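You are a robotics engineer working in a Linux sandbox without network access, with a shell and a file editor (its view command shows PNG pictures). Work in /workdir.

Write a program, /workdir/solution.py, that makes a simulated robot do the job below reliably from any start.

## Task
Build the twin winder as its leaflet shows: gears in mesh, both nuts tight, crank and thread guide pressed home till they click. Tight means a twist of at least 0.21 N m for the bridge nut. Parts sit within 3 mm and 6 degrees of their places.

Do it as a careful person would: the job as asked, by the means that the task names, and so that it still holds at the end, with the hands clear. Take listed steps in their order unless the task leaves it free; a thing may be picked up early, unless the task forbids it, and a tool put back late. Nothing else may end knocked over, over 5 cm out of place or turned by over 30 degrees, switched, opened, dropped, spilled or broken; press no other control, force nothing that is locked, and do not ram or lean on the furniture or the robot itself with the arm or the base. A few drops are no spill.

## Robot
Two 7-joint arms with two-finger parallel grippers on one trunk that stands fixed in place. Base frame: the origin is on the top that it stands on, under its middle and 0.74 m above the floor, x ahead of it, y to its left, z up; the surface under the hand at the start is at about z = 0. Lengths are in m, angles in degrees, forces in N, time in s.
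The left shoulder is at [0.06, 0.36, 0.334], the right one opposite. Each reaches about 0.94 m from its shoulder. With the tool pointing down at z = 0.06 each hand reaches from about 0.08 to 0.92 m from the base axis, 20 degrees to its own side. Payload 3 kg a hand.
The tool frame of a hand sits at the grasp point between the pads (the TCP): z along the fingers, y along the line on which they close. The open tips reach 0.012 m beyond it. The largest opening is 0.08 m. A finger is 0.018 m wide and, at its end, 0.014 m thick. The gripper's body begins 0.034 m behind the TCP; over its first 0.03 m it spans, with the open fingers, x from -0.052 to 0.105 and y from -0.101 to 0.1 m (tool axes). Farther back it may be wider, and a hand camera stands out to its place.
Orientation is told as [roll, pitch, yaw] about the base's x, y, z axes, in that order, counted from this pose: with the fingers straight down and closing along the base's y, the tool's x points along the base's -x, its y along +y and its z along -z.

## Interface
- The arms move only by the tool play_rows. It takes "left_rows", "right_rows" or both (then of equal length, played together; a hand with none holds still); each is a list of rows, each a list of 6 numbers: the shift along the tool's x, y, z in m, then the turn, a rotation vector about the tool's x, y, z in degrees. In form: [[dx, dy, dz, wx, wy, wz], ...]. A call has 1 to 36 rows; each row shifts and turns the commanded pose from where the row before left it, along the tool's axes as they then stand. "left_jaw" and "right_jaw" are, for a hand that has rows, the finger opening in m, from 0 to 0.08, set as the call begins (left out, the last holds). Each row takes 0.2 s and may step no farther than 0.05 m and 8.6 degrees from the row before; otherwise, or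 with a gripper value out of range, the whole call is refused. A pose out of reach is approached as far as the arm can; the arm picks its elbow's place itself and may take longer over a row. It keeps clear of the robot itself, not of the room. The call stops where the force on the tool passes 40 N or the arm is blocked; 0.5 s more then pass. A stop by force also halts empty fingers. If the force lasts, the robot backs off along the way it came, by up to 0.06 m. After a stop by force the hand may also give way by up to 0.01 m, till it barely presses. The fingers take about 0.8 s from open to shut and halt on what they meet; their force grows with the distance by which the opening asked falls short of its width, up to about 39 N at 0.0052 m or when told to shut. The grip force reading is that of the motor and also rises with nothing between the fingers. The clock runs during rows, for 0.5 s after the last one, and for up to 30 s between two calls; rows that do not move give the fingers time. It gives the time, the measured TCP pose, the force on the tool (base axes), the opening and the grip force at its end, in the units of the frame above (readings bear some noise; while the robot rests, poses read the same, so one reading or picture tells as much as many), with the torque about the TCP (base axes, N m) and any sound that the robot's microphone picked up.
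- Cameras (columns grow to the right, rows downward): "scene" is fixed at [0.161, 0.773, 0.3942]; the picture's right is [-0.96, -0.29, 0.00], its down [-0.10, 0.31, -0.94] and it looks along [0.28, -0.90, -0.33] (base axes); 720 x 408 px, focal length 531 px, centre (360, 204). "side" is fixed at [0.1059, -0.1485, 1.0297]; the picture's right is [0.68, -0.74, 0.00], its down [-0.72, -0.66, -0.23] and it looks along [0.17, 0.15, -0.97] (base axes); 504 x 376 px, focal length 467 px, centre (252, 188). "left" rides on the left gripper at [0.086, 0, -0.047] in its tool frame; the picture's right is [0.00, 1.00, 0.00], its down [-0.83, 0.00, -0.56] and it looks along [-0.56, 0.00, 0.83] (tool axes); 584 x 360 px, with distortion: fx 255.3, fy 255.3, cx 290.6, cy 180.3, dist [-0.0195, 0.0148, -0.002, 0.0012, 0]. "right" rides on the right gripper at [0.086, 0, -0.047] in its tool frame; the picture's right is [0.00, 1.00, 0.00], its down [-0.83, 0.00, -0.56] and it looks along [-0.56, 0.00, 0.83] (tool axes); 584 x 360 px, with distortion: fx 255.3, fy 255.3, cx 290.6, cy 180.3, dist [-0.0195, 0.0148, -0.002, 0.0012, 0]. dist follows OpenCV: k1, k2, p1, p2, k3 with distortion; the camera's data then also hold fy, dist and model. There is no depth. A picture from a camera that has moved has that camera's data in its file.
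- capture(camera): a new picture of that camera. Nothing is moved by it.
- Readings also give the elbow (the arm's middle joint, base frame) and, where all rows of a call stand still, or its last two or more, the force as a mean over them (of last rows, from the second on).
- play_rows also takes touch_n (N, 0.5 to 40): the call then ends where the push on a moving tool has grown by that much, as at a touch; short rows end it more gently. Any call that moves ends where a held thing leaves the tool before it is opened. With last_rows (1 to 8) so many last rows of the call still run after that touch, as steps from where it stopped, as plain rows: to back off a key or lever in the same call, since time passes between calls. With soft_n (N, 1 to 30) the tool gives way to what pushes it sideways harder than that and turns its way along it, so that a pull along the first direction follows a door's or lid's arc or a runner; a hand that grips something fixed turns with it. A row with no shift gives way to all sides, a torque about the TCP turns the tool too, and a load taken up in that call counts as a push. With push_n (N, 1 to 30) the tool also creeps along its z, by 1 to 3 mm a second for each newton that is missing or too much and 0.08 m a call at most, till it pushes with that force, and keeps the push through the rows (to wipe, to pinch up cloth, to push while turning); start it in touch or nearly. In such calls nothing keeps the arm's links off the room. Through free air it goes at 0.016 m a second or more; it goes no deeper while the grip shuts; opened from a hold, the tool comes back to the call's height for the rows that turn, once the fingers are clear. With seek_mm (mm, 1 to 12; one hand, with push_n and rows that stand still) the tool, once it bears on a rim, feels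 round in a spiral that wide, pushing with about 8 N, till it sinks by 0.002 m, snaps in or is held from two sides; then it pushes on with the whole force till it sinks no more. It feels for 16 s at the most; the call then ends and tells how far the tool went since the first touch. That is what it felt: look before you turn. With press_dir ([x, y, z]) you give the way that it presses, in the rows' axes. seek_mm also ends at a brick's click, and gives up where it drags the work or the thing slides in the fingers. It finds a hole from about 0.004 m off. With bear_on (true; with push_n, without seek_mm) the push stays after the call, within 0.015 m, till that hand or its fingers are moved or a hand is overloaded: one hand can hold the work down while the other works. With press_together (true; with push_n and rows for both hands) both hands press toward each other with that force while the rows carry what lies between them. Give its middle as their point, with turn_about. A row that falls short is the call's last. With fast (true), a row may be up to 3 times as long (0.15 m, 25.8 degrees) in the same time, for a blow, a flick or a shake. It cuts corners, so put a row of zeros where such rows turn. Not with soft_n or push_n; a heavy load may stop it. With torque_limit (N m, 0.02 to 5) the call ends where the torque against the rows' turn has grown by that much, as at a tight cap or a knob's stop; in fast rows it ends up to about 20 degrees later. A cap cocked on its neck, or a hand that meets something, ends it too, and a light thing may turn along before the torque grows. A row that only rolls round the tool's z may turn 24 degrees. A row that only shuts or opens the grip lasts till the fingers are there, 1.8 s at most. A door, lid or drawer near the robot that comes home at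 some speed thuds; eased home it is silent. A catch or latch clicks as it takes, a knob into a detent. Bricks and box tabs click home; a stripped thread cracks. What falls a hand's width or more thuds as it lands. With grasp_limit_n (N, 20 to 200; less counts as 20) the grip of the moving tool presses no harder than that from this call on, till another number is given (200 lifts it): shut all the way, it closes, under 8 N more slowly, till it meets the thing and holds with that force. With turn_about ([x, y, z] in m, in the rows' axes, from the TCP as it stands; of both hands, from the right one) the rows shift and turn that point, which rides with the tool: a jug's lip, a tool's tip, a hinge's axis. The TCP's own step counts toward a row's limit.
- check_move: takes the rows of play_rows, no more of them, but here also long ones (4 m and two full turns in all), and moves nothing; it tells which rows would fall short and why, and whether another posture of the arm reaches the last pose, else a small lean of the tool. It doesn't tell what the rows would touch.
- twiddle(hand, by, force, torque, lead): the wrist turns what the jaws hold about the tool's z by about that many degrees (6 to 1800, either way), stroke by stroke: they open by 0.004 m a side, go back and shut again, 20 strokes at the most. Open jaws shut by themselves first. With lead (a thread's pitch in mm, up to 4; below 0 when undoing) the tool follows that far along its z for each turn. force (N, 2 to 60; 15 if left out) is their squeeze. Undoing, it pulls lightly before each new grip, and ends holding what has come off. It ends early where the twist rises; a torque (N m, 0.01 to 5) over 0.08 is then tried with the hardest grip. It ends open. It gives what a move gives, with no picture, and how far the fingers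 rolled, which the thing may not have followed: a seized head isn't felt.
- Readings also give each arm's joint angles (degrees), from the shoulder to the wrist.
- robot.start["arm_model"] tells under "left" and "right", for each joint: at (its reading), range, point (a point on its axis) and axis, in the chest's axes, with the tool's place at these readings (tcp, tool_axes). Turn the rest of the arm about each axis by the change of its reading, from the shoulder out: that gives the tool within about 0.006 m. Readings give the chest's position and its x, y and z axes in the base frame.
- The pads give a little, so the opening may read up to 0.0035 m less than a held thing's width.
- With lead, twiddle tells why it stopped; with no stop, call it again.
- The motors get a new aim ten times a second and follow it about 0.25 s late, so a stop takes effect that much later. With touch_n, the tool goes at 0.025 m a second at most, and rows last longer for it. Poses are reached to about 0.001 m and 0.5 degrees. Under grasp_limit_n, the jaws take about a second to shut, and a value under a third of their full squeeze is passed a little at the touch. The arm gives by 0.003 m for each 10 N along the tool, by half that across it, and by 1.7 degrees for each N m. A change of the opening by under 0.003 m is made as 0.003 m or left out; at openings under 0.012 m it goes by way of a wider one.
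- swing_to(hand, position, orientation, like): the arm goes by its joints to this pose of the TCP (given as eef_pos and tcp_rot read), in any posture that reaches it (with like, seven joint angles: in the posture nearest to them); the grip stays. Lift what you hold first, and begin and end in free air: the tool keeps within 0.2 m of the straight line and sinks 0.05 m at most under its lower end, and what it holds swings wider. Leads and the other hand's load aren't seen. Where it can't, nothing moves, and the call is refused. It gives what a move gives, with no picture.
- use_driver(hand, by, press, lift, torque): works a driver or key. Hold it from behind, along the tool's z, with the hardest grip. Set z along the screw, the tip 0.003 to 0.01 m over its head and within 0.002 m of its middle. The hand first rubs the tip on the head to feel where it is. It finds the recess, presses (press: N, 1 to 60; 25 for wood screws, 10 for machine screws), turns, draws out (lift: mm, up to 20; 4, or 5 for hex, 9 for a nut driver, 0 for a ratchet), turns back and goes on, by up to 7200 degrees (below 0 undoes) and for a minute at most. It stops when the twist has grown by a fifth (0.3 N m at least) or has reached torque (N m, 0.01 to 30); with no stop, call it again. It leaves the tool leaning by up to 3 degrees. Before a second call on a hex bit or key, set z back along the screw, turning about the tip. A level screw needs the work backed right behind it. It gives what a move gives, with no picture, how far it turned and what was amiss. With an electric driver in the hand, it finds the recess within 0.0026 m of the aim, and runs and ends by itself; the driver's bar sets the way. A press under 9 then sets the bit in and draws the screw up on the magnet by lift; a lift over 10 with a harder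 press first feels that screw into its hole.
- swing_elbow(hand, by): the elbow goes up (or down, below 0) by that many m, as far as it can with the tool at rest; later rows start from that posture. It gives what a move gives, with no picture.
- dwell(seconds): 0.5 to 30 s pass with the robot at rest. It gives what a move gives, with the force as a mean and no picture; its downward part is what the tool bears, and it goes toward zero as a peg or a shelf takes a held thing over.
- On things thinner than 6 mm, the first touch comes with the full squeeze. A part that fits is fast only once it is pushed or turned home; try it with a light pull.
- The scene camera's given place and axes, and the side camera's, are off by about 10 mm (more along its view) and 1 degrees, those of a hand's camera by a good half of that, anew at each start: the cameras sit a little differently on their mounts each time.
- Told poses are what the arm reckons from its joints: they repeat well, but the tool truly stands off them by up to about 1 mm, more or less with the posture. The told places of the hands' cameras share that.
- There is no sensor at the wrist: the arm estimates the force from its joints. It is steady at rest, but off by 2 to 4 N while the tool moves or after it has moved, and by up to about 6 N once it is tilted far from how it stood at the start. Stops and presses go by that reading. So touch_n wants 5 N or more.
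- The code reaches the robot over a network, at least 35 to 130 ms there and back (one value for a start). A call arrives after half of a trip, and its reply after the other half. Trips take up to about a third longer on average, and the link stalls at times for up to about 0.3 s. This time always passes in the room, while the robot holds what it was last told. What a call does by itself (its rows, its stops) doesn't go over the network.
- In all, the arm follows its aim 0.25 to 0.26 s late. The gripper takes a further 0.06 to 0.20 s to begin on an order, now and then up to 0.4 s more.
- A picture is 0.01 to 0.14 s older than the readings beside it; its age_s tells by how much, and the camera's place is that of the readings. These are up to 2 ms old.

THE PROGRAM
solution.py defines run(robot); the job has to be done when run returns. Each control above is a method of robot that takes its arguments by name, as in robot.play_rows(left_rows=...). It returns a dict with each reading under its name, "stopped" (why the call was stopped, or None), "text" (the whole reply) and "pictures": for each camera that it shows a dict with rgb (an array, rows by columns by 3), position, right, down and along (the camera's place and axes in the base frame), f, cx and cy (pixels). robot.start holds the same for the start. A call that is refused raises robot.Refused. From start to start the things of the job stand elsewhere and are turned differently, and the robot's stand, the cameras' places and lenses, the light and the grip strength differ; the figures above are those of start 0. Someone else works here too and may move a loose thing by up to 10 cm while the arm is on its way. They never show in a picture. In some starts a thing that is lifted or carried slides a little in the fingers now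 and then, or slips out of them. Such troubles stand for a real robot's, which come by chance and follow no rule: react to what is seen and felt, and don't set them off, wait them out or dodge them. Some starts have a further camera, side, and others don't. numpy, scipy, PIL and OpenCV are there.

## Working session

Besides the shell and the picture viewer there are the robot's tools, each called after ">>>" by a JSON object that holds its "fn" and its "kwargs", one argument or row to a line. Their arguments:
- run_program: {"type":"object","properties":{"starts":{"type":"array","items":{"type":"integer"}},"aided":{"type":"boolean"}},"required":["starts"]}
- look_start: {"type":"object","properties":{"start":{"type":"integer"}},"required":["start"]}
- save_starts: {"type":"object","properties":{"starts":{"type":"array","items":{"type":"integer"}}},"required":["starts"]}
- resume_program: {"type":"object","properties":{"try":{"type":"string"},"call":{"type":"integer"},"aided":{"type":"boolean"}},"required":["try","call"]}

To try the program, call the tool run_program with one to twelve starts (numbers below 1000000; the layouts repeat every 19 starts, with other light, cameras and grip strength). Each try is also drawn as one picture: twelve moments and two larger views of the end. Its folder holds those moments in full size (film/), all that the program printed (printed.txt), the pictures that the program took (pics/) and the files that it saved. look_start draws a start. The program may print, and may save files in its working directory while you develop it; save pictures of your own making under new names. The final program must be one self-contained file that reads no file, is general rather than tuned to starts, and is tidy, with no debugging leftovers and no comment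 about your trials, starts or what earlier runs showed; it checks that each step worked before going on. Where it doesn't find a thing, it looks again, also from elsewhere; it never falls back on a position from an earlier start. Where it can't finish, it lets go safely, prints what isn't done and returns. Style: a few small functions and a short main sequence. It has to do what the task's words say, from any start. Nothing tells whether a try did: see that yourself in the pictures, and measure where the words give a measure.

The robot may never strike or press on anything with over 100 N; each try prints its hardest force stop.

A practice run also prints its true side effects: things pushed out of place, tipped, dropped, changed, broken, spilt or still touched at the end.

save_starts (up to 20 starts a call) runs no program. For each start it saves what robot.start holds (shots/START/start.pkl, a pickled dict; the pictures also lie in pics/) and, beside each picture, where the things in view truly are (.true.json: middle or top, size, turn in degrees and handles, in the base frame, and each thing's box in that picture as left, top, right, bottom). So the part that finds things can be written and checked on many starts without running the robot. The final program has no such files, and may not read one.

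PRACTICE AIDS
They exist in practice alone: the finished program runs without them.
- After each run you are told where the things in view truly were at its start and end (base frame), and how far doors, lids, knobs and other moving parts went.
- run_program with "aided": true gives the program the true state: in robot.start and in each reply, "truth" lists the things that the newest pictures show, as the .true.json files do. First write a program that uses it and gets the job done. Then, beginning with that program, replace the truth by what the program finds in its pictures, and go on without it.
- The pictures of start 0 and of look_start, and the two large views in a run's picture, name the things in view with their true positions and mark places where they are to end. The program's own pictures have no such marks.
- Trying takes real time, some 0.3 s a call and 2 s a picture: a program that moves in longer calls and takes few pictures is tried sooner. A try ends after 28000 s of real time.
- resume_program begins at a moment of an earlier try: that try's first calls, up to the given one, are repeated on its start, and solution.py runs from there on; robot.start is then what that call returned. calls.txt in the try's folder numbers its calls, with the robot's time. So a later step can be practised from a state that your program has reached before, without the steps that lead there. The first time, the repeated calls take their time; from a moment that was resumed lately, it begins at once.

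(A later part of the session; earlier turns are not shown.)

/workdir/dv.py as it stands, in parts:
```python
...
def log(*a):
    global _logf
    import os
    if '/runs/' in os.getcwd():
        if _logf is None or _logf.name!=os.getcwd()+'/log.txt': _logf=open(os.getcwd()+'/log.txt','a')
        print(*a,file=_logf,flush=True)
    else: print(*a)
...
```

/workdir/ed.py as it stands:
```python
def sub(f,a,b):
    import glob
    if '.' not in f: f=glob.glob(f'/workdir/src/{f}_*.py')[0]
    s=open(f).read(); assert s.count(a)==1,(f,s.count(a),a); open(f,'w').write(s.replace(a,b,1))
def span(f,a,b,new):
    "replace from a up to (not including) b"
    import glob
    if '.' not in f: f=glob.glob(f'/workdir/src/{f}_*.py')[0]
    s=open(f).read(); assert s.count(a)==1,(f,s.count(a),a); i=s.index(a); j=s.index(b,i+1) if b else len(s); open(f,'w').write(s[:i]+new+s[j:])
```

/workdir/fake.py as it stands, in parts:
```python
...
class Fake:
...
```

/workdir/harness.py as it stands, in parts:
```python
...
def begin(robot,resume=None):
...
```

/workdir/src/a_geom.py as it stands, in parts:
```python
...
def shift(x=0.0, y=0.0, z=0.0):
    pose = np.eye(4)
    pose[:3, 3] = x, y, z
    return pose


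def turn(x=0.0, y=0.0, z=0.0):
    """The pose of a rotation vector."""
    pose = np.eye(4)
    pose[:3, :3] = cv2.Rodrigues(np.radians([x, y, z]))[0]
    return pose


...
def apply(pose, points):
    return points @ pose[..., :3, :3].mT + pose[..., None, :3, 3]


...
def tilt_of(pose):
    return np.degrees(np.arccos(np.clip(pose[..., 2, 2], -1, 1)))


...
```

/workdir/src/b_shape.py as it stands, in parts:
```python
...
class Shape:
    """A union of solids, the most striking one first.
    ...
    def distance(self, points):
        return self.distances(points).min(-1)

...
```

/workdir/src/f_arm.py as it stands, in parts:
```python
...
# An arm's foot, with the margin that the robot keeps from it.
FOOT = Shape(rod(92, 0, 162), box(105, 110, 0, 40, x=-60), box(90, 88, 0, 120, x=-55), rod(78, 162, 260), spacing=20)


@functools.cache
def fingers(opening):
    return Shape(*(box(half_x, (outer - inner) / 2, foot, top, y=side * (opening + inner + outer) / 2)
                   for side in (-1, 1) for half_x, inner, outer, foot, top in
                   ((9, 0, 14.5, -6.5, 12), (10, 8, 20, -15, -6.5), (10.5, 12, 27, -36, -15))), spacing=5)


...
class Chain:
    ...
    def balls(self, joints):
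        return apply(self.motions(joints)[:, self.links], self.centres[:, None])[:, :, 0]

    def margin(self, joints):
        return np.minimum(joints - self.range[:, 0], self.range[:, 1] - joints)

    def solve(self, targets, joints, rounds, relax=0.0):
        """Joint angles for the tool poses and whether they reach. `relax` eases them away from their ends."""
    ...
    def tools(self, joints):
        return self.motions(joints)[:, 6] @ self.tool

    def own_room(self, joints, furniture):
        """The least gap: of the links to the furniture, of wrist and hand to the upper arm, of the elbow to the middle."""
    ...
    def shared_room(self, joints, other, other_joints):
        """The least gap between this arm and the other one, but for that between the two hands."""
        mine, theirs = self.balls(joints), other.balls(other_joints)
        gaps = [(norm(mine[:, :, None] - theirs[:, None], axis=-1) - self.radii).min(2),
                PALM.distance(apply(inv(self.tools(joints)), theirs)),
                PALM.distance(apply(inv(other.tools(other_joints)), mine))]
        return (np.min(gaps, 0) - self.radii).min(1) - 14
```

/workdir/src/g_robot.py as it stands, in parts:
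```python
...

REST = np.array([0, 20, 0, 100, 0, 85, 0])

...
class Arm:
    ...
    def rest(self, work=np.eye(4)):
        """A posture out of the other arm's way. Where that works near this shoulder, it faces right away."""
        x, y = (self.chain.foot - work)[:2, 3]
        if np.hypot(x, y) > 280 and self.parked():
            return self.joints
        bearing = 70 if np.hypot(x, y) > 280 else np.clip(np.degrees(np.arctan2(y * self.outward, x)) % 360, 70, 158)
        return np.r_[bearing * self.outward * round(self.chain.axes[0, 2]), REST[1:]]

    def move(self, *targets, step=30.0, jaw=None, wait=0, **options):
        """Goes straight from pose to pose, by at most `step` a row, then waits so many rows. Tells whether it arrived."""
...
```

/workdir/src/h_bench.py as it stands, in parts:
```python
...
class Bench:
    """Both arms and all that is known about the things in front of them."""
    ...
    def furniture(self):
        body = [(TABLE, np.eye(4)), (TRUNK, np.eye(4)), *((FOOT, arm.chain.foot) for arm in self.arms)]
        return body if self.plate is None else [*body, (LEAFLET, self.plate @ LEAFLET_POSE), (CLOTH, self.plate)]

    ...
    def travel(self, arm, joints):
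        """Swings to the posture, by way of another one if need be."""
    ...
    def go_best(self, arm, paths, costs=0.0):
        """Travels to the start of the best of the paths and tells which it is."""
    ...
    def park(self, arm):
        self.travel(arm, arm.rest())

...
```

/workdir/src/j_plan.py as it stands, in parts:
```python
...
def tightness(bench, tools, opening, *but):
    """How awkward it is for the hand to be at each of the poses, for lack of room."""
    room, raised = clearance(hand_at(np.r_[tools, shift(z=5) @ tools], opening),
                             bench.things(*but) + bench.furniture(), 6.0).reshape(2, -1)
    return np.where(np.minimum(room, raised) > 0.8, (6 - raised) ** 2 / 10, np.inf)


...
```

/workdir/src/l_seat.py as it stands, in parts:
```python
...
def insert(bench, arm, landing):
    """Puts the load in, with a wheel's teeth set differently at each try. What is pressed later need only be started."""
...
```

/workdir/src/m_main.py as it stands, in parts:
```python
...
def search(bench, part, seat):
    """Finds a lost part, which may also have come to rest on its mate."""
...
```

View /workdir/runs/022_start18/film.png

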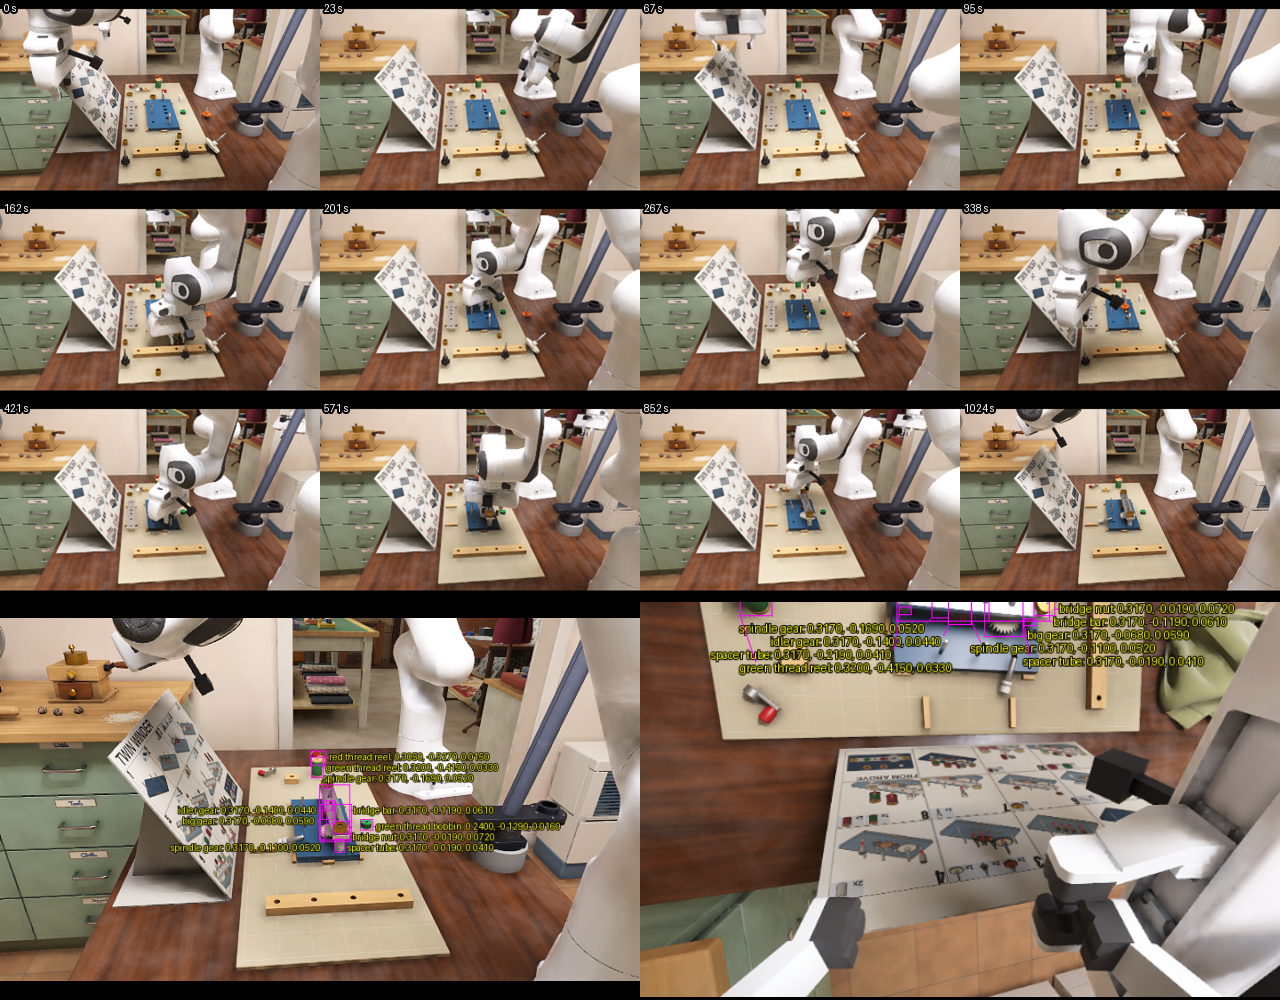

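```bash
cd /workdir && ./lg 18 022 | sed -n '352,376p;398,417p' | grep -v "^{" | cut -c1-260; ls runs/022_start18/m3*.jpg
```

```text
 #290 t691.4 w1331 play_ l [ 474.3 -319.1 174.9] F [-1.9, 0.4, 0.9] gap 29.2 
 #291 t695.7 w1337 swing l [ 318.7 -220. 174.7] F [-2.6, 0.2, 0.2] gap 29.2 
 #292 t696.8 w1338 play_ l [ 318.6 -220.4 102.7] F [-2.1, 1.6, 1.7] gap 29.2 
 free [-0.45 -0.13 -0.15 -0.04 0.28 -0.05]
 hand [-0.62 -0.12 -0. -0.01 0.12 -0.05] 0.69
 plate [-0.58 0.67 0.15]
 want [ 318.1 -219.38 81.45]
 #294 t699.1 w1344 play_ l {touch_n: 7} [ 317.9 -219.8 88.2] F [-1.6, 0.4, -1.7] gap 29.2 STOP 8: touch
 height 7.0
 #295 t765.8 w1525 twidd l {by: 1800, lead: 1.25, torque: 0.3} [ 318. -220.4 91.9] F [-2.8, -0.2, 0.3] gap 45.4 fingers rolled: 1120.0 | strokes: 7
 #296 t809.5 w1658 twidd l {by: 1800, lead: 1.25, torque: 0.3} [ 320.3 -222.7 95.8] F [-2.8, -0.1, 1.6] gap 0.0 fingers rolled: 184.0 | strokes: 3 | stopped: the grip shut on nothing
 #297 t811.0 w1661 play_ l [ 324.3 -227.5 174.4] F [-1.9, -1.3, 1.0] gap 0.0 
 #298 t813.6 w1664 swing l [ 318.6 -219.6 175.1] F [-3.3, -0.5, -0.4] gap 0.0 
 #299 t814.9 w1665 play_ l {left_jaw: 0.013} [ 318.6 -219.8 122.9] F [-1.9, 0.0, 0.7] gap 13.0 
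 #300 t816.1 w1666 play_ l [ 318.6 -219.7 102.7] F [-2.3, -0.2, 1.5] gap 13.0 
 #301 t818.3 w1671 play_ l {touch_n: 8} [ 318.7 -220.2 94.6] F [-1.7, 0.2, 2.0] gap 13.0 STOP 8: touch
 pressed 3.8 
 #302 t819.0 w1674 play_ l [ 318.7 -219.9 102.8] F [-1.7, 0.2, 0.5] gap 13.0 
 #303 t822.0 w1684 play_ l {touch_n: 15} [ 318.7 -220.2 94.6] F [-2.5, 1.6, 2.6] gap 13.0 STOP 12: touch
 pressed 3.8 
 #304 t823.5 w1687 play_ l [ 317.9 -219.7 174.1] F [-1.9, 1.9, -0.4] gap 13.0 
SETBACK the nut is not home
 #305 t827.1 w1689 swing l [ 354.2 -207. 173.6] F [-4.1, -0.8, 0.2] gap 13.0 
== CHECKPOINT 327 nut
plan guide [ 410. -400. 14.] 84 air 0 8.9 right slant 5 90 at [-9. 0. 27.] 60 [ -7 -15 3 163 12 29 22]
 #328 t947.8 w2012 swing l [676.9 382.4 331.5] F [-2.4, -1.5, 1.6] gap 13.0 
 #329 t950.5 w2014 swing l [247.6 878.7 257.5] F [-0.7, 0.2, 0.8] gap 13.0 
 #330 t955.1 w2018 swing r [ 422.9 -381.6 175.2] F [2.6, 2.6, -1.3] gap 15.1 
 #332 t956.6 w2019 play_ r {right_jaw: 0.06} [ 422.4 -381.9 63.6] F [1.1, 1.0, -0.7] gap 60.5 
 locate 0.71 [-0.24 0.77 0.05] [ 1.14 -0.13 0. ]
 #334 t959.2 w2022 play_ r {touch_n: 9} [ 424.6 -378. 26. ] F [1.0, 1.8, -0.6] gap 60.5 
 #335 t960.5 w2028 play_ r {right_jaw: 0.0} [ 424.5 -378. 26.1] F [2.8, 1.8, -0.7] gap 53.3 
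 #336 t962.6 w2032 play_ r [ 424.8 -378.5 174.6] F [1.0, 1.8, -1.1] gap 53.3 
 free [ 1.1 0.86 -0.94 0.02 0.18 -0.03]
 hand [ 0.01 1.02 -0. -0.03 -0.01 0.57] 0.63
 #338 t966.0 w2039 swing r [340.3 0.4 214.8] F [1.6, -0.6, -2.8] gap 53.3 
 #339 t969.2 w2044 swing l [392.6 83.1 242.2] F [-3.0, 0.2, 0.2] gap 13.0 
 #342 t970.3 w2046 play_ l {left_jaw: 0.028} [372.3 53.3 231.3] F [-2.7, 0.2, 0.7] gap 28.1 
 locate 0.64 [0.13 0.52 0.03] [-1.56 -0.51 0. ]
 #344 t972.9 w2050 play_ l {touch_n: 9} [351.7 23.4 221.4] F [-1.5, 0.9, 1.9] gap 28.1 
 #345 t978.8 w2060 play_ l {left_jaw: 0.0} [351.8 23.5 221.3] F [-1.0, 0.8, 1.3] gap 17.6 
 #346 t980.2 w2063 play_ r {right_jaw: 0.06} [339.2 -0.6 214.4] F [1.3, -1.4, -2.5] gap 59.8 
 #347 t981.4 w2064 play_ r [344.2 -13. 220.1] F [1.8, -2.5, -1.3] gap 60.1 | STOP 3: the force on the tool passed its limit at 53 N (the readings are from after the stop) (hand on the other arm)
runs/022_start18/m333.jpg
runs/022_start18/m343.jpg
```

```bash
cd /workdir && ./lg 16 022 | grep "^part\|^plate\|^found" | cut -c1-120; ls runs/022_start16/pics | tail -22 | tr '\n' ' '; python3 -c "
import cv2,glob,numpy as np
f=sorted(glob.glob('runs/022_start16/pics/*right.png'))
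print(len(f),f[-9:])
cv2.imwrite('v/a.jpg',np.vstack([np.hstack([cv2.imread(x) for x in f[-8:][i:i+2]]) for i in (0,2)]))"
```

```text
plate [290.42 -69.81 0. 0. 0. 0.31]
part bush [437.98 104.75 9. -0. -0. 0.01] 0.81
part bush [327.92 96.47 8.86 -0. 0. 0. ] 0.76
part bush [369.89 94.68 8.93 -0.01 -0. 0.01] 0.75
part bush [204.77 62.1 8.86 -0. 0. 0. ] 0.65
part spindle gear [198.12 -66.14 8.7 0. -0. -5.61] 0.78
part idler gear [106.72 22.5 -0.25 0. 0. 9.08] 0.77
part spindle gear [423.05 183.1 8.57 -0. -0. 3.6 ] 0.76
part big gear [143.52 232.69 8.55 0.01 -0. 14.84] 0.77
part spacer [ 142.87 -246.14 9.19 -0. -0. -0.01] 0.81
part spacer [ 286.82 -226.85 8.99 -0. 0. 0. ] 0.69
part bar [415.55 -69.21 19.15 -0.01 0. 0.31] 0
part nut [ 335.14 -233.89 9.1 0. -0. 0. ] 0.84
part nut [ 403.02 -252.32 9.16 0. 0. 0. ] 0.77
part guide [ 460.88 -405.12 12.99 -111.02 12.1 130.29] 0.68
part red reel [ 283.43 -426.56 8.88 -0.01 0.01 0. ] 0.76
part green reel [ 222.77 -437.34 16.9 69.42 70.71 -67.97] 0.8
part red bobbin [ 245.71 -299.97 8.95 -0. -0. 0.01] 0.79
part green bobbin [ 192.83 -194.33 8.76 -0. 0. 0.01] 0.79
part crank [ 448.55 -322.2 20.58 97.21 -4.91 -38.03] 0.72
found spacer [ 662.69 -410.52 14.09 86.11 38.95 -89.33] 0.6872497035880419
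found spacer [ 143. -246.3 9. -0. -0. -0. ] 0.7864231641987546
found spacer [ 660.69 -409.36 14.65 85.66 41.05 -93.4 ] 0.743266733785794
found spacer [ 631.64 -117.36 20.33 -0.26 117.22 0.29] 0.4826671366083785
362_left.json 362_left.png 364_left.json 364_left.png 367_left.json 367_left.png 371_right.json 371_right.png 373_right.json 373_right.png 376_right.json 376_right.png 378_right.json 378_right.png 380_right.json 380_right.png 383_right.json 383_right.png 385_right.json 385_right.png 387_right.json 387_right.png 56 ['runs/022_start16/pics/323_right.png', 'runs/022_start16/pics/371_right.png', 'runs/022_start16/pics/373_right.png', 'runs/022_start16/pics/376_right.png', 'runs/022_start16/pics/378_right.png', 'runs/022_start16/pics/380_right.png', 'runs/022_start16/pics/383_right.png', 'runs/022_start16/pics/385_right.png', 'runs/022_start16/pics/387_right.png']
```

View /workdir/v/a.jpg

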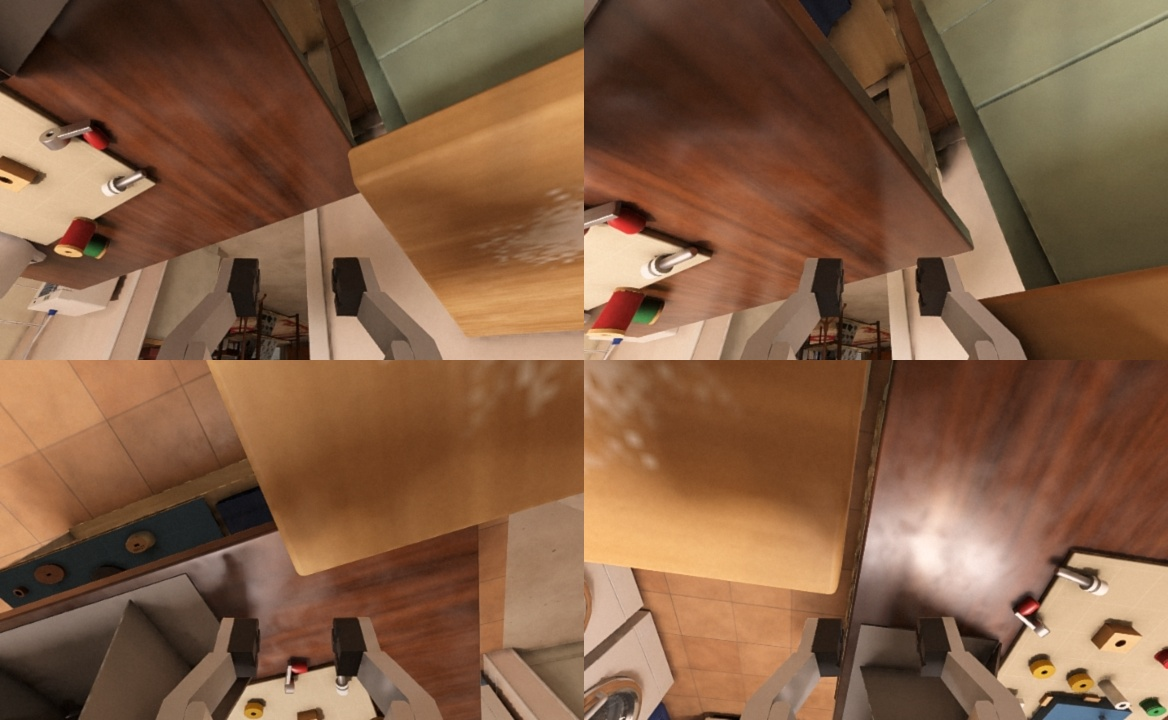

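```bash
cd /workdir && cat fake.py t11.py; cat > t22.py <<'E'
from harness import *
import fake
for n in range(19):
    for f in sorted(glob.glob(f'shots/{n}/pics/*.true.json')):
        t=json.load(open(f)); t=t if isinstance(t,list) else t.get('things',t)
        b=[x for x in t if 'bar' in str(x.get('name',''))]
        if b: print(n,{k:v for k,v in b[0].items() if k in('middle','center','centre','position')},end='; '); break
class R:
    start=pickle.load(open('shots/17/start.pkl','rb'))
b=Bench(R); a=b.arms[1]
def ext(q):
    q=np.array([q],float); T=a.chain.tools(q)[0]; B=a.chain.balls(q)[0]
    p=apply(T,PALM.points[:3].T)
    return T[:3,3].round(),int(tilt_of(T)),'palm',p[p[:,1].argmin()].round(),'ball',(B[:,1]-a.chain.radii).min().round()
print(); print(ext([-59.4, 18.4, -1.7, 100.9, 0.6, 80.7, 2.8]))
for q in ([-90,-10,0,140,0,30,0],[-90,-15,0,145,0,50,0],[-90,-15,0,145,0,70,0],[-90,-20,0,150,0,50,0],[-90,-20,0,140,0,60,0]): print(q,ext(q))
print(a.chain.range)
E
python3 t22.py
```

```text
"offline stand-in for the robot: kinematics only"
from dv import *
class Fake:
    class Refused(Exception): pass
    def __init__(s,n=0):
        s.start=pickle.load(open(f'/workdir/shots/{n}/start.pkl','rb')); s.r=dict(s.start); s.verbose=True
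        s.C={h:Arm(s,h).chain for h in SIDES}
    def set(s,h,q):
        T=s.C[h].tools(np.array([q]))[0]; s.r=dict(s.r); s.r[h+'_joint angles']=list(q); s.r[h+'_eef_pos']=T[:3,3]/1000
        s.r[h+'_tcp_rot']=Rotation.from_matrix((T@FLIP)[:3,:3]).as_euler('xyz',degrees=True); return s.r
    def swing_to(s,hand,position,orientation,like):
        if s.verbose: print('swing',hand,(np.array(position)*1000).astype(int),np.array(orientation).astype(int),np.array(like).astype(int))
        return s.set(hand,like)
    def capture(s,camera): return s.start
from fake import *
import dv
OLD=["bush"] * 4 + ["big gear", "spindle gear", "idler gear", "spindle gear", "spacer", "spacer", "bar", "nut", "nut", "guide", "red reel", "green reel", "red bobbin", "green bobbin", "crank"]
def quiet(*a):
    if a[0]!='plan' or a[6]>6 or a[4]!='seat': print(*a)
dv.log=quiet
for n in map(int,sys.argv[1:]):
    b=Bench(Fake(n)); print('start',n); t=time.time()
    import os
    if os.path.exists(f'cache/survey{n}.pkl'):
        import harness; harness.restore(b,pickle.load(open(f'cache/survey{n}.pkl','rb')),False)
    else:
        b.plate,F=pickle.load(open(f'v/found{n}.pkl','rb')); b.plate[2,3]=0; b.parts=[Part(k) for k in OLD]
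        for p,(_,q) in zip(b.parts,F): p.pose=q
    for kind,place in STEPS:
        p=next(p for p in b.parts if p.kind==kind and not p.fitted)
        for k in range(4):
            t1=time.time()
            try: p2,arm,g,q,goal=plan_pick(b,p,b.plate@place)
            except Setback as e: print('FAIL',e,P(p.pose)[:3].round(),int(tilt_of(p.pose)),len(list(grasps_of(b,p,1500))),round(time.time()-t1)); pickle.dump((b.plate,[(x.kind,x.pose) for x in b.parts],b.parts.index(p),place),open(f'v/fail{n}.pkl','wb')); break
            if time.time()-t1>8: print('SLOW',round(time.time()-t1))
            if isinstance(goal,Handover):
                t1=time.time(); c,take,qa,qb=goal.plan(arm,g); print('-> meet',round(c,1),*([int(180-tilt_of(goal.landing.poses[0]@take.tool)),take.tool[:3,3].round(),qa.astype(int),qb.astype(int)] if take and qa is not None else []),round(time.time()-t1)); break
            if goal.on_seat: break
            p2.pose=goal.plan(arm,g)[1]
            if tilt_of(p2.pose)<40 and 'gear' not in p2.kind: p2.pose=shift(*p2.pose[:2,3],9)
        else: print('LOOP',kind)
        p.pose=b.plate@place; p.fitted=True
    print(round(time.time()-t))
0 {'centre': [0.465, -0.02, 0.023]}; 1 {'centre': [0.415, -0.07, 0.023]}; 2 {'centre': [0.465, -0.02, 0.023]}; 3 {'centre': [0.465, -0.02, 0.023]}; 4 {'centre': [0.465, -0.02, 0.023]}; 5 {'centre': [0.415, -0.12, 0.023]}; 6 {'centre': [0.465, -0.02, 0.023]}; 7 {'centre': [0.465, 0.03, 0.023]}; 8 {'centre': [0.465, -0.02, 0.023]}; 9 {'centre': [0.465, -0.02, 0.023]}; 10 {'centre': [0.465, -0.02, 0.023]}; 11 {'centre': [0.415, -0.07, 0.023]}; 12 {'centre': [0.465, -0.02, 0.023]}; 13 {'centre': [0.415, 0.03, 0.023]}; 14 {'centre': [0.465, -0.02, 0.023]}; 15 {'centre': [0.465, -0.02, 0.023]}; 16 {'centre': [0.415, -0.07,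 0.023]}; 17 {'centre': [0.415, 0.03, 0.023]}; 18 {'centre': [0.465, -0.12, 0.023]}; 
(array([ 335., -854.,  267.]), 160, 'palm', array([ 384., -985.,  525.]), 'ball', np.float64(-979.0))
[-90, -10, 0, 140, 0, 30, 0] (array([  60., -887.,  312.]), 159, 'palm', array([  47., -924.,  366.]), 'ball', np.float64(-881.0))
[-90, -15, 0, 145, 0, 50, 0] (array([  60., -793.,  270.]), 179, 'palm', array([  44., -860.,  380.]), 'ball', np.float64(-845.0))
[-90, -15, 0, 145, 0, 70, 0] (array([  60., -717.,  252.]), 160, 'palm', array([  54., -860.,  509.]), 'ball', np.float64(-853.0))
[-90, -20, 0, 150, 0, 50, 0] (array([  60., -765.,  269.]), 179, 'palm', array([  44., -832.,  379.]), 'ball', np.float64(-817.0))
[-90, -20, 0, 140, 0, 60, 0] (array([  60., -791.,  332.]), 179, 'palm', array([  44., -858.,  442.]), 'ball', np.float64(-843.0))
[[-164.  164.]
 [ -99.   99.]
 [-164.  164.]
 [   6.  174.]
 [-164.  164.]
 [ -33.  179.]
 [-209.  119.]]
```

```bash
cd /workdir && cat > t23.py <<'E'
import json,numpy as np
A=np.zeros((3,3));B=np.zeros(3)
for n,(u,v) in ((371,(350,152)),(376,(300,215)),(378,(252,233))):
    c=json.load(open(f'runs/022_start16/pics/{n}_right.json'))
    d=np.array(c['along'])+(u-c['cx'])/c['f']*np.array(c['right'])+(v-c['cy'])/c['f']*np.array(c['down']); d/=np.linalg.norm(d)
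    M=np.eye(3)-np.outer(d,d); A+=M; B+=M@np.array(c['position'])
print(np.linalg.solve(A,B)*1000-[290,-70,0])
E
python3 t23.py
python3 - <<'E'
import sys; sys.path.insert(0,'/workdir')
from ed import *
sub('g','REST = np.array([0, 20, 0, 100, 0, 85, 0])','REST = np.array([0, -8, 0, 143, 0, 50, 0])')
E
cat > solution.py <<'E'
import sys
sys.path.insert(0,'/workdir')
from harness import *
def run(robot):
    b=begin(robot); L,R=b.arms; out=[]
    for arm,foot in ((L,R),(R,R)):
      for phi in (0,30,55,85):
        d=turn(z=phi)[:3,0]; p=foot.chain.foot[:3,3]+d*(290 if foot is not arm else 330)
        b.park(arm)
        b.travel(arm.other,arm.other.rest(shift(*foot.chain.foot[:3,3]+d*150)))
        for slant in (0,20) if foot is not arm else (20,40):
          for yaw in range(0,360,45):
            T=shift(*p[:2],190)@turn(z=phi)@turn(y=slant)@turn(z=yaw)@FLIP
            low=shift(*-d*80)@shift(z=-160)@T
            try: b.go_best(arm,np.array([[T,low]]))
            except Setback as e: log('skip',phi,slant,yaw); continue
            Rm=arm.tool[:3,:3].T
            rows=[[*Rm@[0,0,-0.16],0,0,0]]+[[*Rm@(-d*0.006),0,0,0]]*35
            r=robot.check_move(**{arm.side+'_rows':rows})
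            if not out: log({k:v for k,v in r.items() if k!='pictures'})
            out.append((arm.side,phi,slant,yaw,arm.tool,d,arm.joints,arm.other.joints,r['text']))
            pickle.dump(out,open('probe.pkl','wb'))
E
```

```text
[ 397.58210561 -352.01630521  102.89111104]
```

>>> {"fn": "run_program", "kwargs": {
  "starts": [2]
}}

```text
start 2: the program ran to its end; ended at 468 s after 272 calls; force stops 0; side effects: none; picture: runs/023_start2/film.png
truly, at the start (base frame, m): brass bush middle [0.244, 0.044, 0.018], turned 140.0 degrees; brass bush middle [0.484, 0.204, 0.018], turned 130.0 degrees; brass bush middle [0.297, 0.148, 0.018], turned 36.0 degrees; brass bush middle [0.425, -0.142, 0.018], turned -48.0 degrees; big gear middle [0.163, 0.228, 0.04], turned 89.0 degrees; spindle gear middle [0.383, 0.318, 0.042], turned 52.0 degrees; idler gear middle [0.14, 0.128, 0.025], turned -56.0 degrees; spindle gear middle [0.452, 0.286, 0.042], turned 78.0 degrees; bridge bar middle [0.465, -0.02, 0.023], turned -90.0 degrees; spacer tube middle [0.212, -0.037, 0.025], turned -25.0 degrees; red thread bobbin middle [0.295, -0.25, 0.016], turned -90.0 degrees; red thread reel middle [0.25, -0.315, 0.033], turned -90.0 degrees; spacer tube middle [0.261, -0.185, 0.025], turned -113.0 degrees; green thread bobbin middle [0.183, -0.281, 0.012], turned -177.0 degrees; green thread reel middle [0.32, -0.371, 0.033], turned 111.0 degrees; bridge nut middle [0.356, -0.213, 0.016], turned -166.0 degrees
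truly, at the end (base frame, m): brass bush middle [0.244, 0.044, 0.018], turned 140.0 degrees; brass bush middle [0.484, 0.204, 0.018], turned 130.0 degrees; brass bush middle [0.297, 0.148, 0.018], turned 36.0 degrees; brass bush middle [0.425, -0.142, 0.018], turned -48.0 degrees; big gear middle [0.163, 0.228, 0.04], turned 89.0 degrees; spindle gear middle [0.383, 0.318, 0.042], turned 52.0 degrees; idler gear middle [0.14, 0.128, 0.025], turned -56.0 degrees; spindle gear middle [0.452, 0.286, 0.042], turned 78.0 degrees; bridge bar middle [0.465, -0.02, 0.023], turned -90.0 degrees; spacer tube middle [0.212, -0.037, 0.025], turned -25.0 degrees; red thread bobbin middle [0.295, -0.25, 0.016], turned -90.0 degrees; red thread reel middle [0.25, -0.315, 0.033], turned -90.0 degrees; spacer tube middle [0.261, -0.185, 0.025], turned -113.0 degrees; green thread bobbin middle [0.183, -0.281, 0.012], turned -177.0 degrees; green thread reel middle [0.32, -0.371, 0.033], turned 111.0 degrees; bridge nut middle [0.356, -0.213, 0.016], turned -166.0 degrees
```

```bash
cd /workdir && grep -m1 "^{" runs/023_start2/log.txt | cut -c1-700; cat > t24.py <<'E'
from harness import *
import fake
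b=Bench(fake.Fake(2)); L,R=b.arms
out=pickle.load(open('runs/023_start2/probe.pkl','rb'))
print(out[3][-1][-900:])
E
python3 t24.py
```

```text
{'stopped': None, 'text': "left hand would fall short: row 15, 16, 17, 18, 19, 20, 21, 22, 23, 24, 25, 26, 27, 28, 29, 30, 31, 32, 33, 34, 35, 36 (row 15: the arm would meet the robot's body; short by 0.006 m and 0.0 degrees; no clear posture reaches the last pose from here)", 'left hand would fall short': "row 15, 16, 17, 18, 19, 20, 21, 22, 23, 24, 25, 26, 27, 28, 29, 30, 31, 32, 33, 34, 35, 36 (row 15: the arm would meet the robot's body; short by 0.006 m and 0.0 degrees; no clear posture reaches the last pose from here)"}
left hand would fall short: row 22, 23, 24, 25, 26, 27, 28, 29, 30, 31, 32, 33, 34, 35, 36 (row 22: the arm would meet the robot's body; short by 0.007 m and 0.0 degrees; no clear posture reaches the last pose from here)
```

```bash
cd /workdir && cat > t24.py <<'E'
from harness import *
import fake
b=Bench(fake.Fake(2)); L,R=b.arms
out=pickle.load(open('runs/023_start2/probe.pkl','rb'))
for side,phi,slant,yaw,tool,d,q,qo,text in out:
    a=b.arms[SIDES.index(side)]
    m=re.search(r'\(row (\d+): (.*?); short by ([\d.]+)',text)
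    if not m: print(side,phi,slant,yaw,text[:80]); continue
    k=int(m[1]); s=(k-1)*6-float(m[3])*1000 if k>1 else 0
    T=shift(*-d*s)@shift(z=-160+(k==1)*float(m[3])*1000)@tool
    q2,ok=a.chain.solve(T[None],q[None],20)
    foot=R.chain.foot
    p=np.r_[apply(inv(foot)@T,PALM.points[:3].T),apply(inv(foot)@T,fingers(80).points[:3].T)]
    dd=FOOT.distance(p); i=dd.argmin()
    print(side[0],phi,slant,yaw,'row',k,m[2][-12:],'r',int(norm((T-foot)[:2,3])),'foot',int(dd[i]),p[i].astype(int),int(norm(p[i,:2])),'hand',apply(inv(T)@foot,p[i:i+1])[0].astype(int),'own',int(a.chain.own_room(q2,b.furniture())[0]),'sh',int(a.chain.shared_room(q2,a.other.chain,qo[None])[0]),'m',int(a.chain.margin(q2).min()))
E
python3 t24.py | tr -s ' '
```

```text
l 0 0 0 row 15 robot's body r 211 foot 4 [ 96 -7 111] 96 hand [114 -7 -81] own 17 sh 59 m 25
l 0 0 90 row 17 robot's body r 202 foot 6 [98 7 85] 98 hand [ -7 104 -56] own 21 sh 39 m 26
l 0 0 180 row 25 robot's body r 154 foot -4 [ 87 0 140] 87 hand [ -67 0 -109] own 17 sh 6 m 29
l 0 0 225 row 22 robot's body r 171 foot 1 [ 80 46 152] 93 hand [ -31 -97 -121] own 19 sh 16 m 28
l 0 0 270 row 16 robot's body r 207 foot 11 [102 7 151] 103 hand [ 7 -104 -121] own 18 sh 42 m 27
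l 0 0 315 row 23 robot's body r 165 foot -3 [ 74 -47 151] 88 hand [ 30 -97 -122] own 16 sh 13 m 29
l 30 0 0 row 15 robot's body r 212 foot 7 [82 55 70] 99 hand [114 7 -40] own 21 sh 67 m 21
l 30 0 45 row 21 robot's body r 178 foot 7 [53 83 86] 99 hand [ 31 97 -56] own 43 sh 20 m 33
l 30 0 90 row 16 robot's body r 204 foot 9 [ 83 56 152] 101 hand [ -7 104 -122] own 29 sh 40 m 46
l 30 0 180 row 24 robot's body r 156 foot -2 [ 77 45 140] 89 hand [ -67 0 -110] own 21 sh 8 m 54
l 30 0 225 row 22 robot's body r 170 foot 1 [45 81 86] 93 hand [-31 -97 -56] own 23 sh 15 m 55
l 30 0 270 row 16 robot's body r 208 foot 12 [ 94 45 151] 104 hand [ -7 -104 -122] own 27 sh 43 m 56
l 30 0 315 row 23 robot's body r 165 foot -4 [ 87 -3 151] 87 hand [ 31 -97 -122] own 22 sh 12 m 55
l 30 20 0 row 20 robot's body r 183 foot -1 [ 81 38 106] 90 hand [113 -7 -40] own 33 sh 47 m 39
l 30 20 45 row 25 robot's body r 151 foot 5 [ 50 83 114] 97 hand [ 31 97 -56] own 69 sh 31 m 22
l 30 20 90 row 20 robot's body r 183 foot 7 [86 49 97] 99 hand [ 0 102 -34] own 65 sh 49 m 44
l 30 20 135 row 26 robot's body r 146 foot 1 [ 93 0 113] 93 hand [-30 97 -55] own 26 sh -8 m 54
l 30 20 180 row 27 robot's body r 138 foot 9 [87 50 85] 101 hand [-53 0 -38] own 26 sh 42 m 54
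l 30 20 225 row 25 robot's body r 150 foot 4 [ 49 82 113] 96 hand [-31 -97 -55] own 25 sh 30 m 54
l 30 20 270 row 20 robot's body r 183 foot 6 [85 49 97] 98 hand [ 0 -102 -33] own 31 sh 48 m 55
l 30 20 315 row 26 robot's body r 145 foot 0 [ 92 -1 113] 92 hand [ 31 -97 -56] own 26 sh 28 m 54
l 55 0 0 row 14 robot's body r 214 foot 8 [ 51 86 112] 100 hand [113 7 -82] own 67 sh 68 m 19
l 55 0 45 row 21 robot's body r 177 foot 6 [11 97 86] 98 hand [ 31 97 -56] own 35 sh 20 m 36
l 55 0 90 row 16 robot's body r 205 foot 8 [39 96 86] 104 hand [-23 104 -56] own 37 sh 41 m 51
l 55 0 180 row 24 robot's body r 157 foot -1 [ 51 74 140] 90 hand [ -66 0 -110] own 22 sh 9 m 59
l 55 0 225 row 23 robot's body r 165 foot -3 [ 4 88 86] 88 hand [-31 -97 -56] own 20 sh 12 m 57
l 55 0 270 row 15 robot's body r 209 foot 12 [ 41 100 85] 108 hand [ 23 -103 -55] own 31 sh 44 m 50
l 55 0 315 row 22 robot's body r 168 foot -1 [82 37 86] 90 hand [ 31 -97 -55] own 20 sh 14 m 26
l 55 20 0 row 20 robot's body r 183 foot -1 [ 46 77 106] 90 hand [114 7 -40] own 53 sh 47 m 21
l 55 20 45 row 26 robot's body r 148 foot -6 [ 34 102 33] 108 hand [ 9 52 12] own 56 sh 29 m 44
l 55 20 90 row 20 robot's body r 183 foot 7 [57 81 97] 99 hand [ 0 102 -34] own 65 sh 49 m 40
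l 55 20 135 row 25 robot's body r 150 foot 5 [ 87 42 113] 97 hand [-31 97 -56] own 53 sh -5 m 41
l 55 20 180 row 27 robot's body r 137 foot 9 [58 82 84] 101 hand [-53 0 -38] own 48 sh 43 m 42
l 55 20 225 row 25 robot's body r 148 foot -6 [ 34 102 33] 108 hand [ -8 -52 12] own 52 sh 29 m 41
l 55 20 270 row 20 robot's body r 183 foot 7 [57 81 96] 99 hand [ 0 -102 -34] own 63 sh 49 m 40
l 55 20 315 row 25 robot's body r 150 foot 4 [ 87 42 114] 96 hand [ 31 -97 -56] own 52 sh 31 m 42
l 85 0 0 row 1 robot's body r 289 foot 92 [ 21 174 200] 175 hand [114 -7 -40] own 50 sh 86 m 21
l 85 0 45 row 1 robot's body r 289 foot 124 [-32 209 194] 212 hand [ 23 95 -34] own 50 sh 78 m 23
l 85 0 90 row 1 robot's body r 290 foot 101 [ 16 187 194] 188 hand [ 0 102 -34] own 51 sh 97 m 23
l 85 0 180 row 1 robot's body r 290 foot 145 [ 18 222 270] 223 hand [ -67 0 -110] own 51 sh 137 m 23
l 85 0 270 row 1 robot's body r 289 foot 101 [ 16 186 194] 187 hand [ 0 -102 -34] own 51 sh 96 m 23
l 85 0 315 row 1 robot's body r 290 foot 112 [ 73 194 155] 207 hand [ 23 -104 -56] own 24 sh 84 m 17
l 85 20 0 row 1 robot's body r 289 foot 108 [ 10 196 188] 196 hand [114 7 -40] own 14 sh 112 m 4
l 85 20 45 row 2 he shoulder) r 287 foot 117 [ 94 212 96] 232 hand [113 7 -39] own 25 sh 119 m 11
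l 85 20 90 row 3 he shoulder) r 285 foot 106 [ 33 199 97] 202 hand [ 15 102 -34] own 28 sh 145 m 10
l 85 20 135 row 1 robot's body r 289 foot 137 [ 70 217 175] 228 hand [-23 95 -34] own 31 sh 93 m 12
l 85 20 180 row 1 robot's body r 289 foot 161 [ 21 252 131] 253 hand [-53 0 -39] own 27 sh 176 m 14
l 85 20 225 row 1 robot's body r 289 foot 136 [-31 226 143] 228 hand [-23 -95 -34] own 28 sh 109 m 14
l 85 20 270 row 1 this posture r 290 foot 126 [ 18 205 216] 205 hand [ 0 -102 -33] own 11 sh 117 m 14
l 85 20 315 row 1 robot's body r 289 foot 137 [ 70 217 178] 228 hand [ 22 -95 -33] own 32 sh 101 m 22
r 0 20 0 row 27 robot's body r 180 foot -4 [ 87 -7 106] 87 hand [114 -7 -40] own 76 sh 475 m 2
r 0 20 45 row 30 he shoulder) r 163 foot 16 [ 97 46 113] 108 hand [ 31 97 -55] own 79 sh 478 m 2
r 0 20 90 row 27 robot's body r 180 foot 4 [96 0 97] 96 hand [ 0 102 -33] own 78 sh 475 m 2
r 0 20 135 row 30 he shoulder) r 163 foot 16 [ 98 -46 113] 108 hand [-31 97 -55] own 65 sh 476 m 2
r 0 20 180 row 25 he shoulder) r 192 foot 64 [156 0 85] 156 hand [-53 0 -38] own 57 sh 478 m 2
r 0 20 225 row 17 robot's body r 240 foot 88 [174 45 114] 180 hand [-31 -97 -56] own 9 sh 502 m 8
r 0 20 270 row 27 robot's body r 181 foot 4 [96 0 96] 96 hand [ 0 -102 -34] own 82 sh 483 m 2
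r 0 20 315 row 30 he shoulder) r 164 foot 17 [ 98 -47 113] 109 hand [ 30 -97 -56] own 79 sh 475 m 2
r 0 40 0 row 33 robot's body r 144 foot -8 [ 83 7 134] 83 hand [114 7 -40] own 53 sh 476 m 2
r 0 40 45 row 33 robot's body r 141 foot 13 [100 30 48] 105 hand [ 9 52 11] own 63 sh 475 m 2
r 0 40 90 row 31 robot's body r 152 foot 4 [ 96 0 122] 96 hand [ 0 102 -34] own 69 sh 475 m 4
r 0 40 135 row 34 robot's body r 137 foot 9 [ 97 -30 48] 101 hand [-9 52 11] own 36 sh 475 m 2
right 0 40 180 every row is in reach
r 0 40 225 row 32 robot's body r 150 foot 21 [109 30 48] 113 hand [ -8 -52 11] own 0 sh 489 m 7
r 0 40 270 row 32 robot's body r 151 foot 3 [ 95 0 121] 95 hand [ 0 -102 -34] own 68 sh 475 m 3
r 0 40 315 row 35 robot's body r 134 foot 6 [ 94 -30 48] 98 hand [ 8 -52 12] own 63 sh 474 m 2
r 30 20 0 row 27 robot's body r 183 foot -1 [ 81 39 107] 90 hand [114 -7 -40] own 71 sh 399 m 2
r 30 20 45 row 30 he shoulder) r 163 foot 16 [ 60 89 114] 108 hand [ 30 97 -56] own 78 sh 327 m 2
r 30 20 90 row 27 robot's body r 183 foot 7 [85 50 96] 99 hand [ 0 102 -33] own 77 sh 396 m 2
r 30 20 135 row 30 he shoulder) r 163 foot 15 [107 8 114] 107 hand [-31 97 -56] own 66 sh 295 m 2
r 30 20 180 row 25 he shoulder) r 193 foot 64 [136 78 84] 156 hand [-53 0 -39] own 78 sh 398 m 2
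r 30 20 225 row 18 robot's body r 234 foot 79 [114 136 90] 177 hand [ -15 -102 -34] own 9 sh 329 m 6
r 30 20 270 row 26 robot's body r 184 foot 8 [87 49 97] 100 hand [ 0 -102 -33] own 80 sh 390 m 2
r 30 20 315 row 30 he shoulder) r 163 foot 16 [ 50 104 97] 115 hand [107 -14 -40] own 79 sh 298 m 2
r 30 40 0 row 32 robot's body r 146 foot -6 [ 70 48 134] 85 hand [113 7 -40] own 54 sh 393 m 3
r 30 40 45 row 33 robot's body r 142 foot 14 [72 77 48] 106 hand [ 8 52 12] own 63 sh 329 m 2
r 30 40 90 row 31 robot's body r 154 foot 6 [ 85 49 122] 98 hand [ 0 102 -34] own 70 sh 392 m 4
r 30 40 135 row 33 robot's body r 141 foot 13 [102 24 48] 105 hand [-9 52 11] own 37 sh 331 m 2
right 30 40 180 every row is in reach
r 30 40 225 row 32 robot's body r 150 foot 21 [79 81 49] 113 hand [ -8 -52 12] own 0 sh 360 m 7
r 30 40 270 row 31 robot's body r 154 foot 5 [ 84 49 122] 97 hand [ 0 -102 -33] own 69 sh 395 m 4
r 30 40 315 row 33 robot's body r 142 foot 13 [102 24 49] 105 hand [ 9 -52 12] own 63 sh 330 m 2
r 55 20 0 row 27 robot's body r 183 foot -1 [ 57 69 106] 90 hand [114 -7 -40] own 73 sh 253 m 2
r 55 20 45 row 29 he shoulder) r 165 foot 6 [ 44 116 33] 124 hand [ 9 52 12] own 69 sh 319 m 2
r 55 20 90 row 26 robot's body r 184 foot 7 [57 81 97] 99 hand [ 0 102 -33] own 59 sh 257 m 2
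r 55 20 135 row 30 he shoulder) r 163 foot 15 [ 94 52 113] 107 hand [-30 97 -55] own 65 sh 315 m 2
r 55 20 180 row 25 he shoulder) r 194 foot 48 [ 79 136 84] 158 hand [-53 -12 -38] own 34 sh 263 m 2
r 55 20 225 row 18 robot's body r 233 foot 62 [ 83 172 33] 191 hand [ -9 -52 12] own 4 sh 313 m 7
r 55 20 270 row 26 robot's body r 184 foot 7 [57 81 96] 99 hand [ 0 -101 -33] own 72 sh 264 m 2
r 55 20 315 row 29 he shoulder) r 166 foot 18 [ 95 54 113] 110 hand [ 30 -97 -55] own 69 sh 316 m 2
r 55 40 0 row 32 robot's body r 148 foot -5 [ 43 75 133] 86 hand [114 7 -40] own 55 sh 323 m 3
r 55 40 45 row 34 robot's body r 141 foot 0 [ 38 109 39] 116 hand [-2 41 12] own 62 sh 328 m 2
r 55 40 90 row 31 robot's body r 156 foot 7 [ 57 81 122] 99 hand [ 0 101 -34] own 62 sh 318 m 4
r 55 40 135 row 33 robot's body r 143 foot 14 [83 66 48] 106 hand [-8 52 12] own 37 sh 327 m 2
right 55 40 180 every row is in reach
r 55 40 225 row 32 robot's body r 150 foot 3 [ 46 109 43] 119 hand [ -6 -42 11] own 1 sh 321 m 7
r 55 40 270 row 31 robot's body r 155 foot 7 [ 56 81 122] 99 hand [ 0 -101 -34] own 68 sh 318 m 4
r 55 40 315 row 34 robot's body r 141 foot 12 [81 64 48] 104 hand [ 8 -52 12] own 62 sh 328 m 2
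```

```bash
cd /workdir && python3 - <<'E'
import sys; sys.path.insert(0,'/workdir')
from ed import *
span('f','FOOT = Shape(','\n\n\n@functools','FOOT = Shape(rod(103, 0, 162), box(80, 103, 0, 120, x=-80), rod(85, 162, 260), spacing=20)')
E
cat > solution.py <<'E'
import sys
sys.path.insert(0,'/workdir')
from harness import *
def run(robot):
    b=begin(robot); L,R=b.arms; out=[]
    for arm,phis in ((L,(0,-30,-60,-80)),(R,(15,45,70))):
      b.park(arm.other)
      arm.move(arm.aim,jaw=30,wait=3)
      for phi in phis:
        d=turn(z=phi)[:3,0]; p=d*(250 if abs(phi)<50 else 210)
        for slant in (0,20,35):
          for yaw in range(0,360,45):
            T=shift(*p[:2],190)@turn(z=np.clip(phi,-20,20))@turn(y=slant)@turn(z=yaw)@FLIP
            low=shift(z=-160)@T
            if tightness(b,np.array([shift(z=60)@low,T]),30,*b.parts).max()>1: continue
            try: b.go_best(arm,np.array([[T,low]]))
            except Setback as e: log('skip',phi,slant,yaw); continue
            Rm=arm.tool[:3,:3].T
            rows=[[*Rm@[0,0,-0.16],0,0,0]]+[[*Rm@(-d*0.006),0,0,0]]*35
            r=robot.check_move(**{arm.side+'_rows':rows})
            out.append((arm.side,phi,slant,yaw,arm.tool,d,arm.joints,arm.other.joints,r['text']))
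            pickle.dump(out,open('probe.pkl','wb'))
E
```

```text
(no output)
```

>>> {"fn": "run_program", "kwargs": {
  "starts": [2]
}}

```text
start 2: the program ran to its end; ended at 236 s after 160 calls; force stops 0; side effects: none; picture: runs/024_start2/film.png
truly, at the start (base frame, m): brass bush middle [0.244, 0.044, 0.018], turned 140.0 degrees; brass bush middle [0.484, 0.204, 0.018], turned 130.0 degrees; brass bush middle [0.297, 0.148, 0.018], turned 36.0 degrees; brass bush middle [0.425, -0.142, 0.018], turned -48.0 degrees; big gear middle [0.163, 0.228, 0.04], turned 89.0 degrees; spindle gear middle [0.383, 0.318, 0.042], turned 52.0 degrees; idler gear middle [0.14, 0.128, 0.025], turned -56.0 degrees; spindle gear middle [0.452, 0.286, 0.042], turned 78.0 degrees; bridge bar middle [0.465, -0.02, 0.023], turned -90.0 degrees; spacer tube middle [0.212, -0.037, 0.025], turned -25.0 degrees; red thread bobbin middle [0.295, -0.25, 0.016], turned -90.0 degrees; red thread reel middle [0.25, -0.315, 0.033], turned -90.0 degrees; spacer tube middle [0.261, -0.185, 0.025], turned -113.0 degrees; green thread bobbin middle [0.183, -0.281, 0.012], turned -177.0 degrees; green thread reel middle [0.32, -0.371, 0.033], turned 111.0 degrees; bridge nut middle [0.356, -0.213, 0.016], turned -166.0 degrees
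truly, at the end (base frame, m): brass bush middle [0.244, 0.044, 0.018], turned 140.0 degrees; brass bush middle [0.484, 0.204, 0.018], turned 130.0 degrees; brass bush middle [0.297, 0.148, 0.018], turned 36.0 degrees; brass bush middle [0.425, -0.142, 0.018], turned -48.0 degrees; big gear middle [0.163, 0.228, 0.04], turned 89.0 degrees; spindle gear middle [0.383, 0.318, 0.042], turned 52.0 degrees; idler gear middle [0.14, 0.128, 0.025], turned -56.0 degrees; spindle gear middle [0.452, 0.286, 0.042], turned 78.0 degrees; bridge bar middle [0.465, -0.02, 0.023], turned -90.0 degrees; spacer tube middle [0.212, -0.037, 0.025], turned -25.0 degrees; red thread bobbin middle [0.295, -0.25, 0.016], turned -90.0 degrees; red thread reel middle [0.25, -0.315, 0.033], turned -90.0 degrees; spacer tube middle [0.261, -0.185, 0.025], turned -113.0 degrees; green thread bobbin middle [0.183, -0.281, 0.012], turned -177.0 degrees; green thread reel middle [0.32, -0.371, 0.033], turned 111.0 degrees; bridge nut middle [0.356, -0.213, 0.016], turned -166.0 degrees
```

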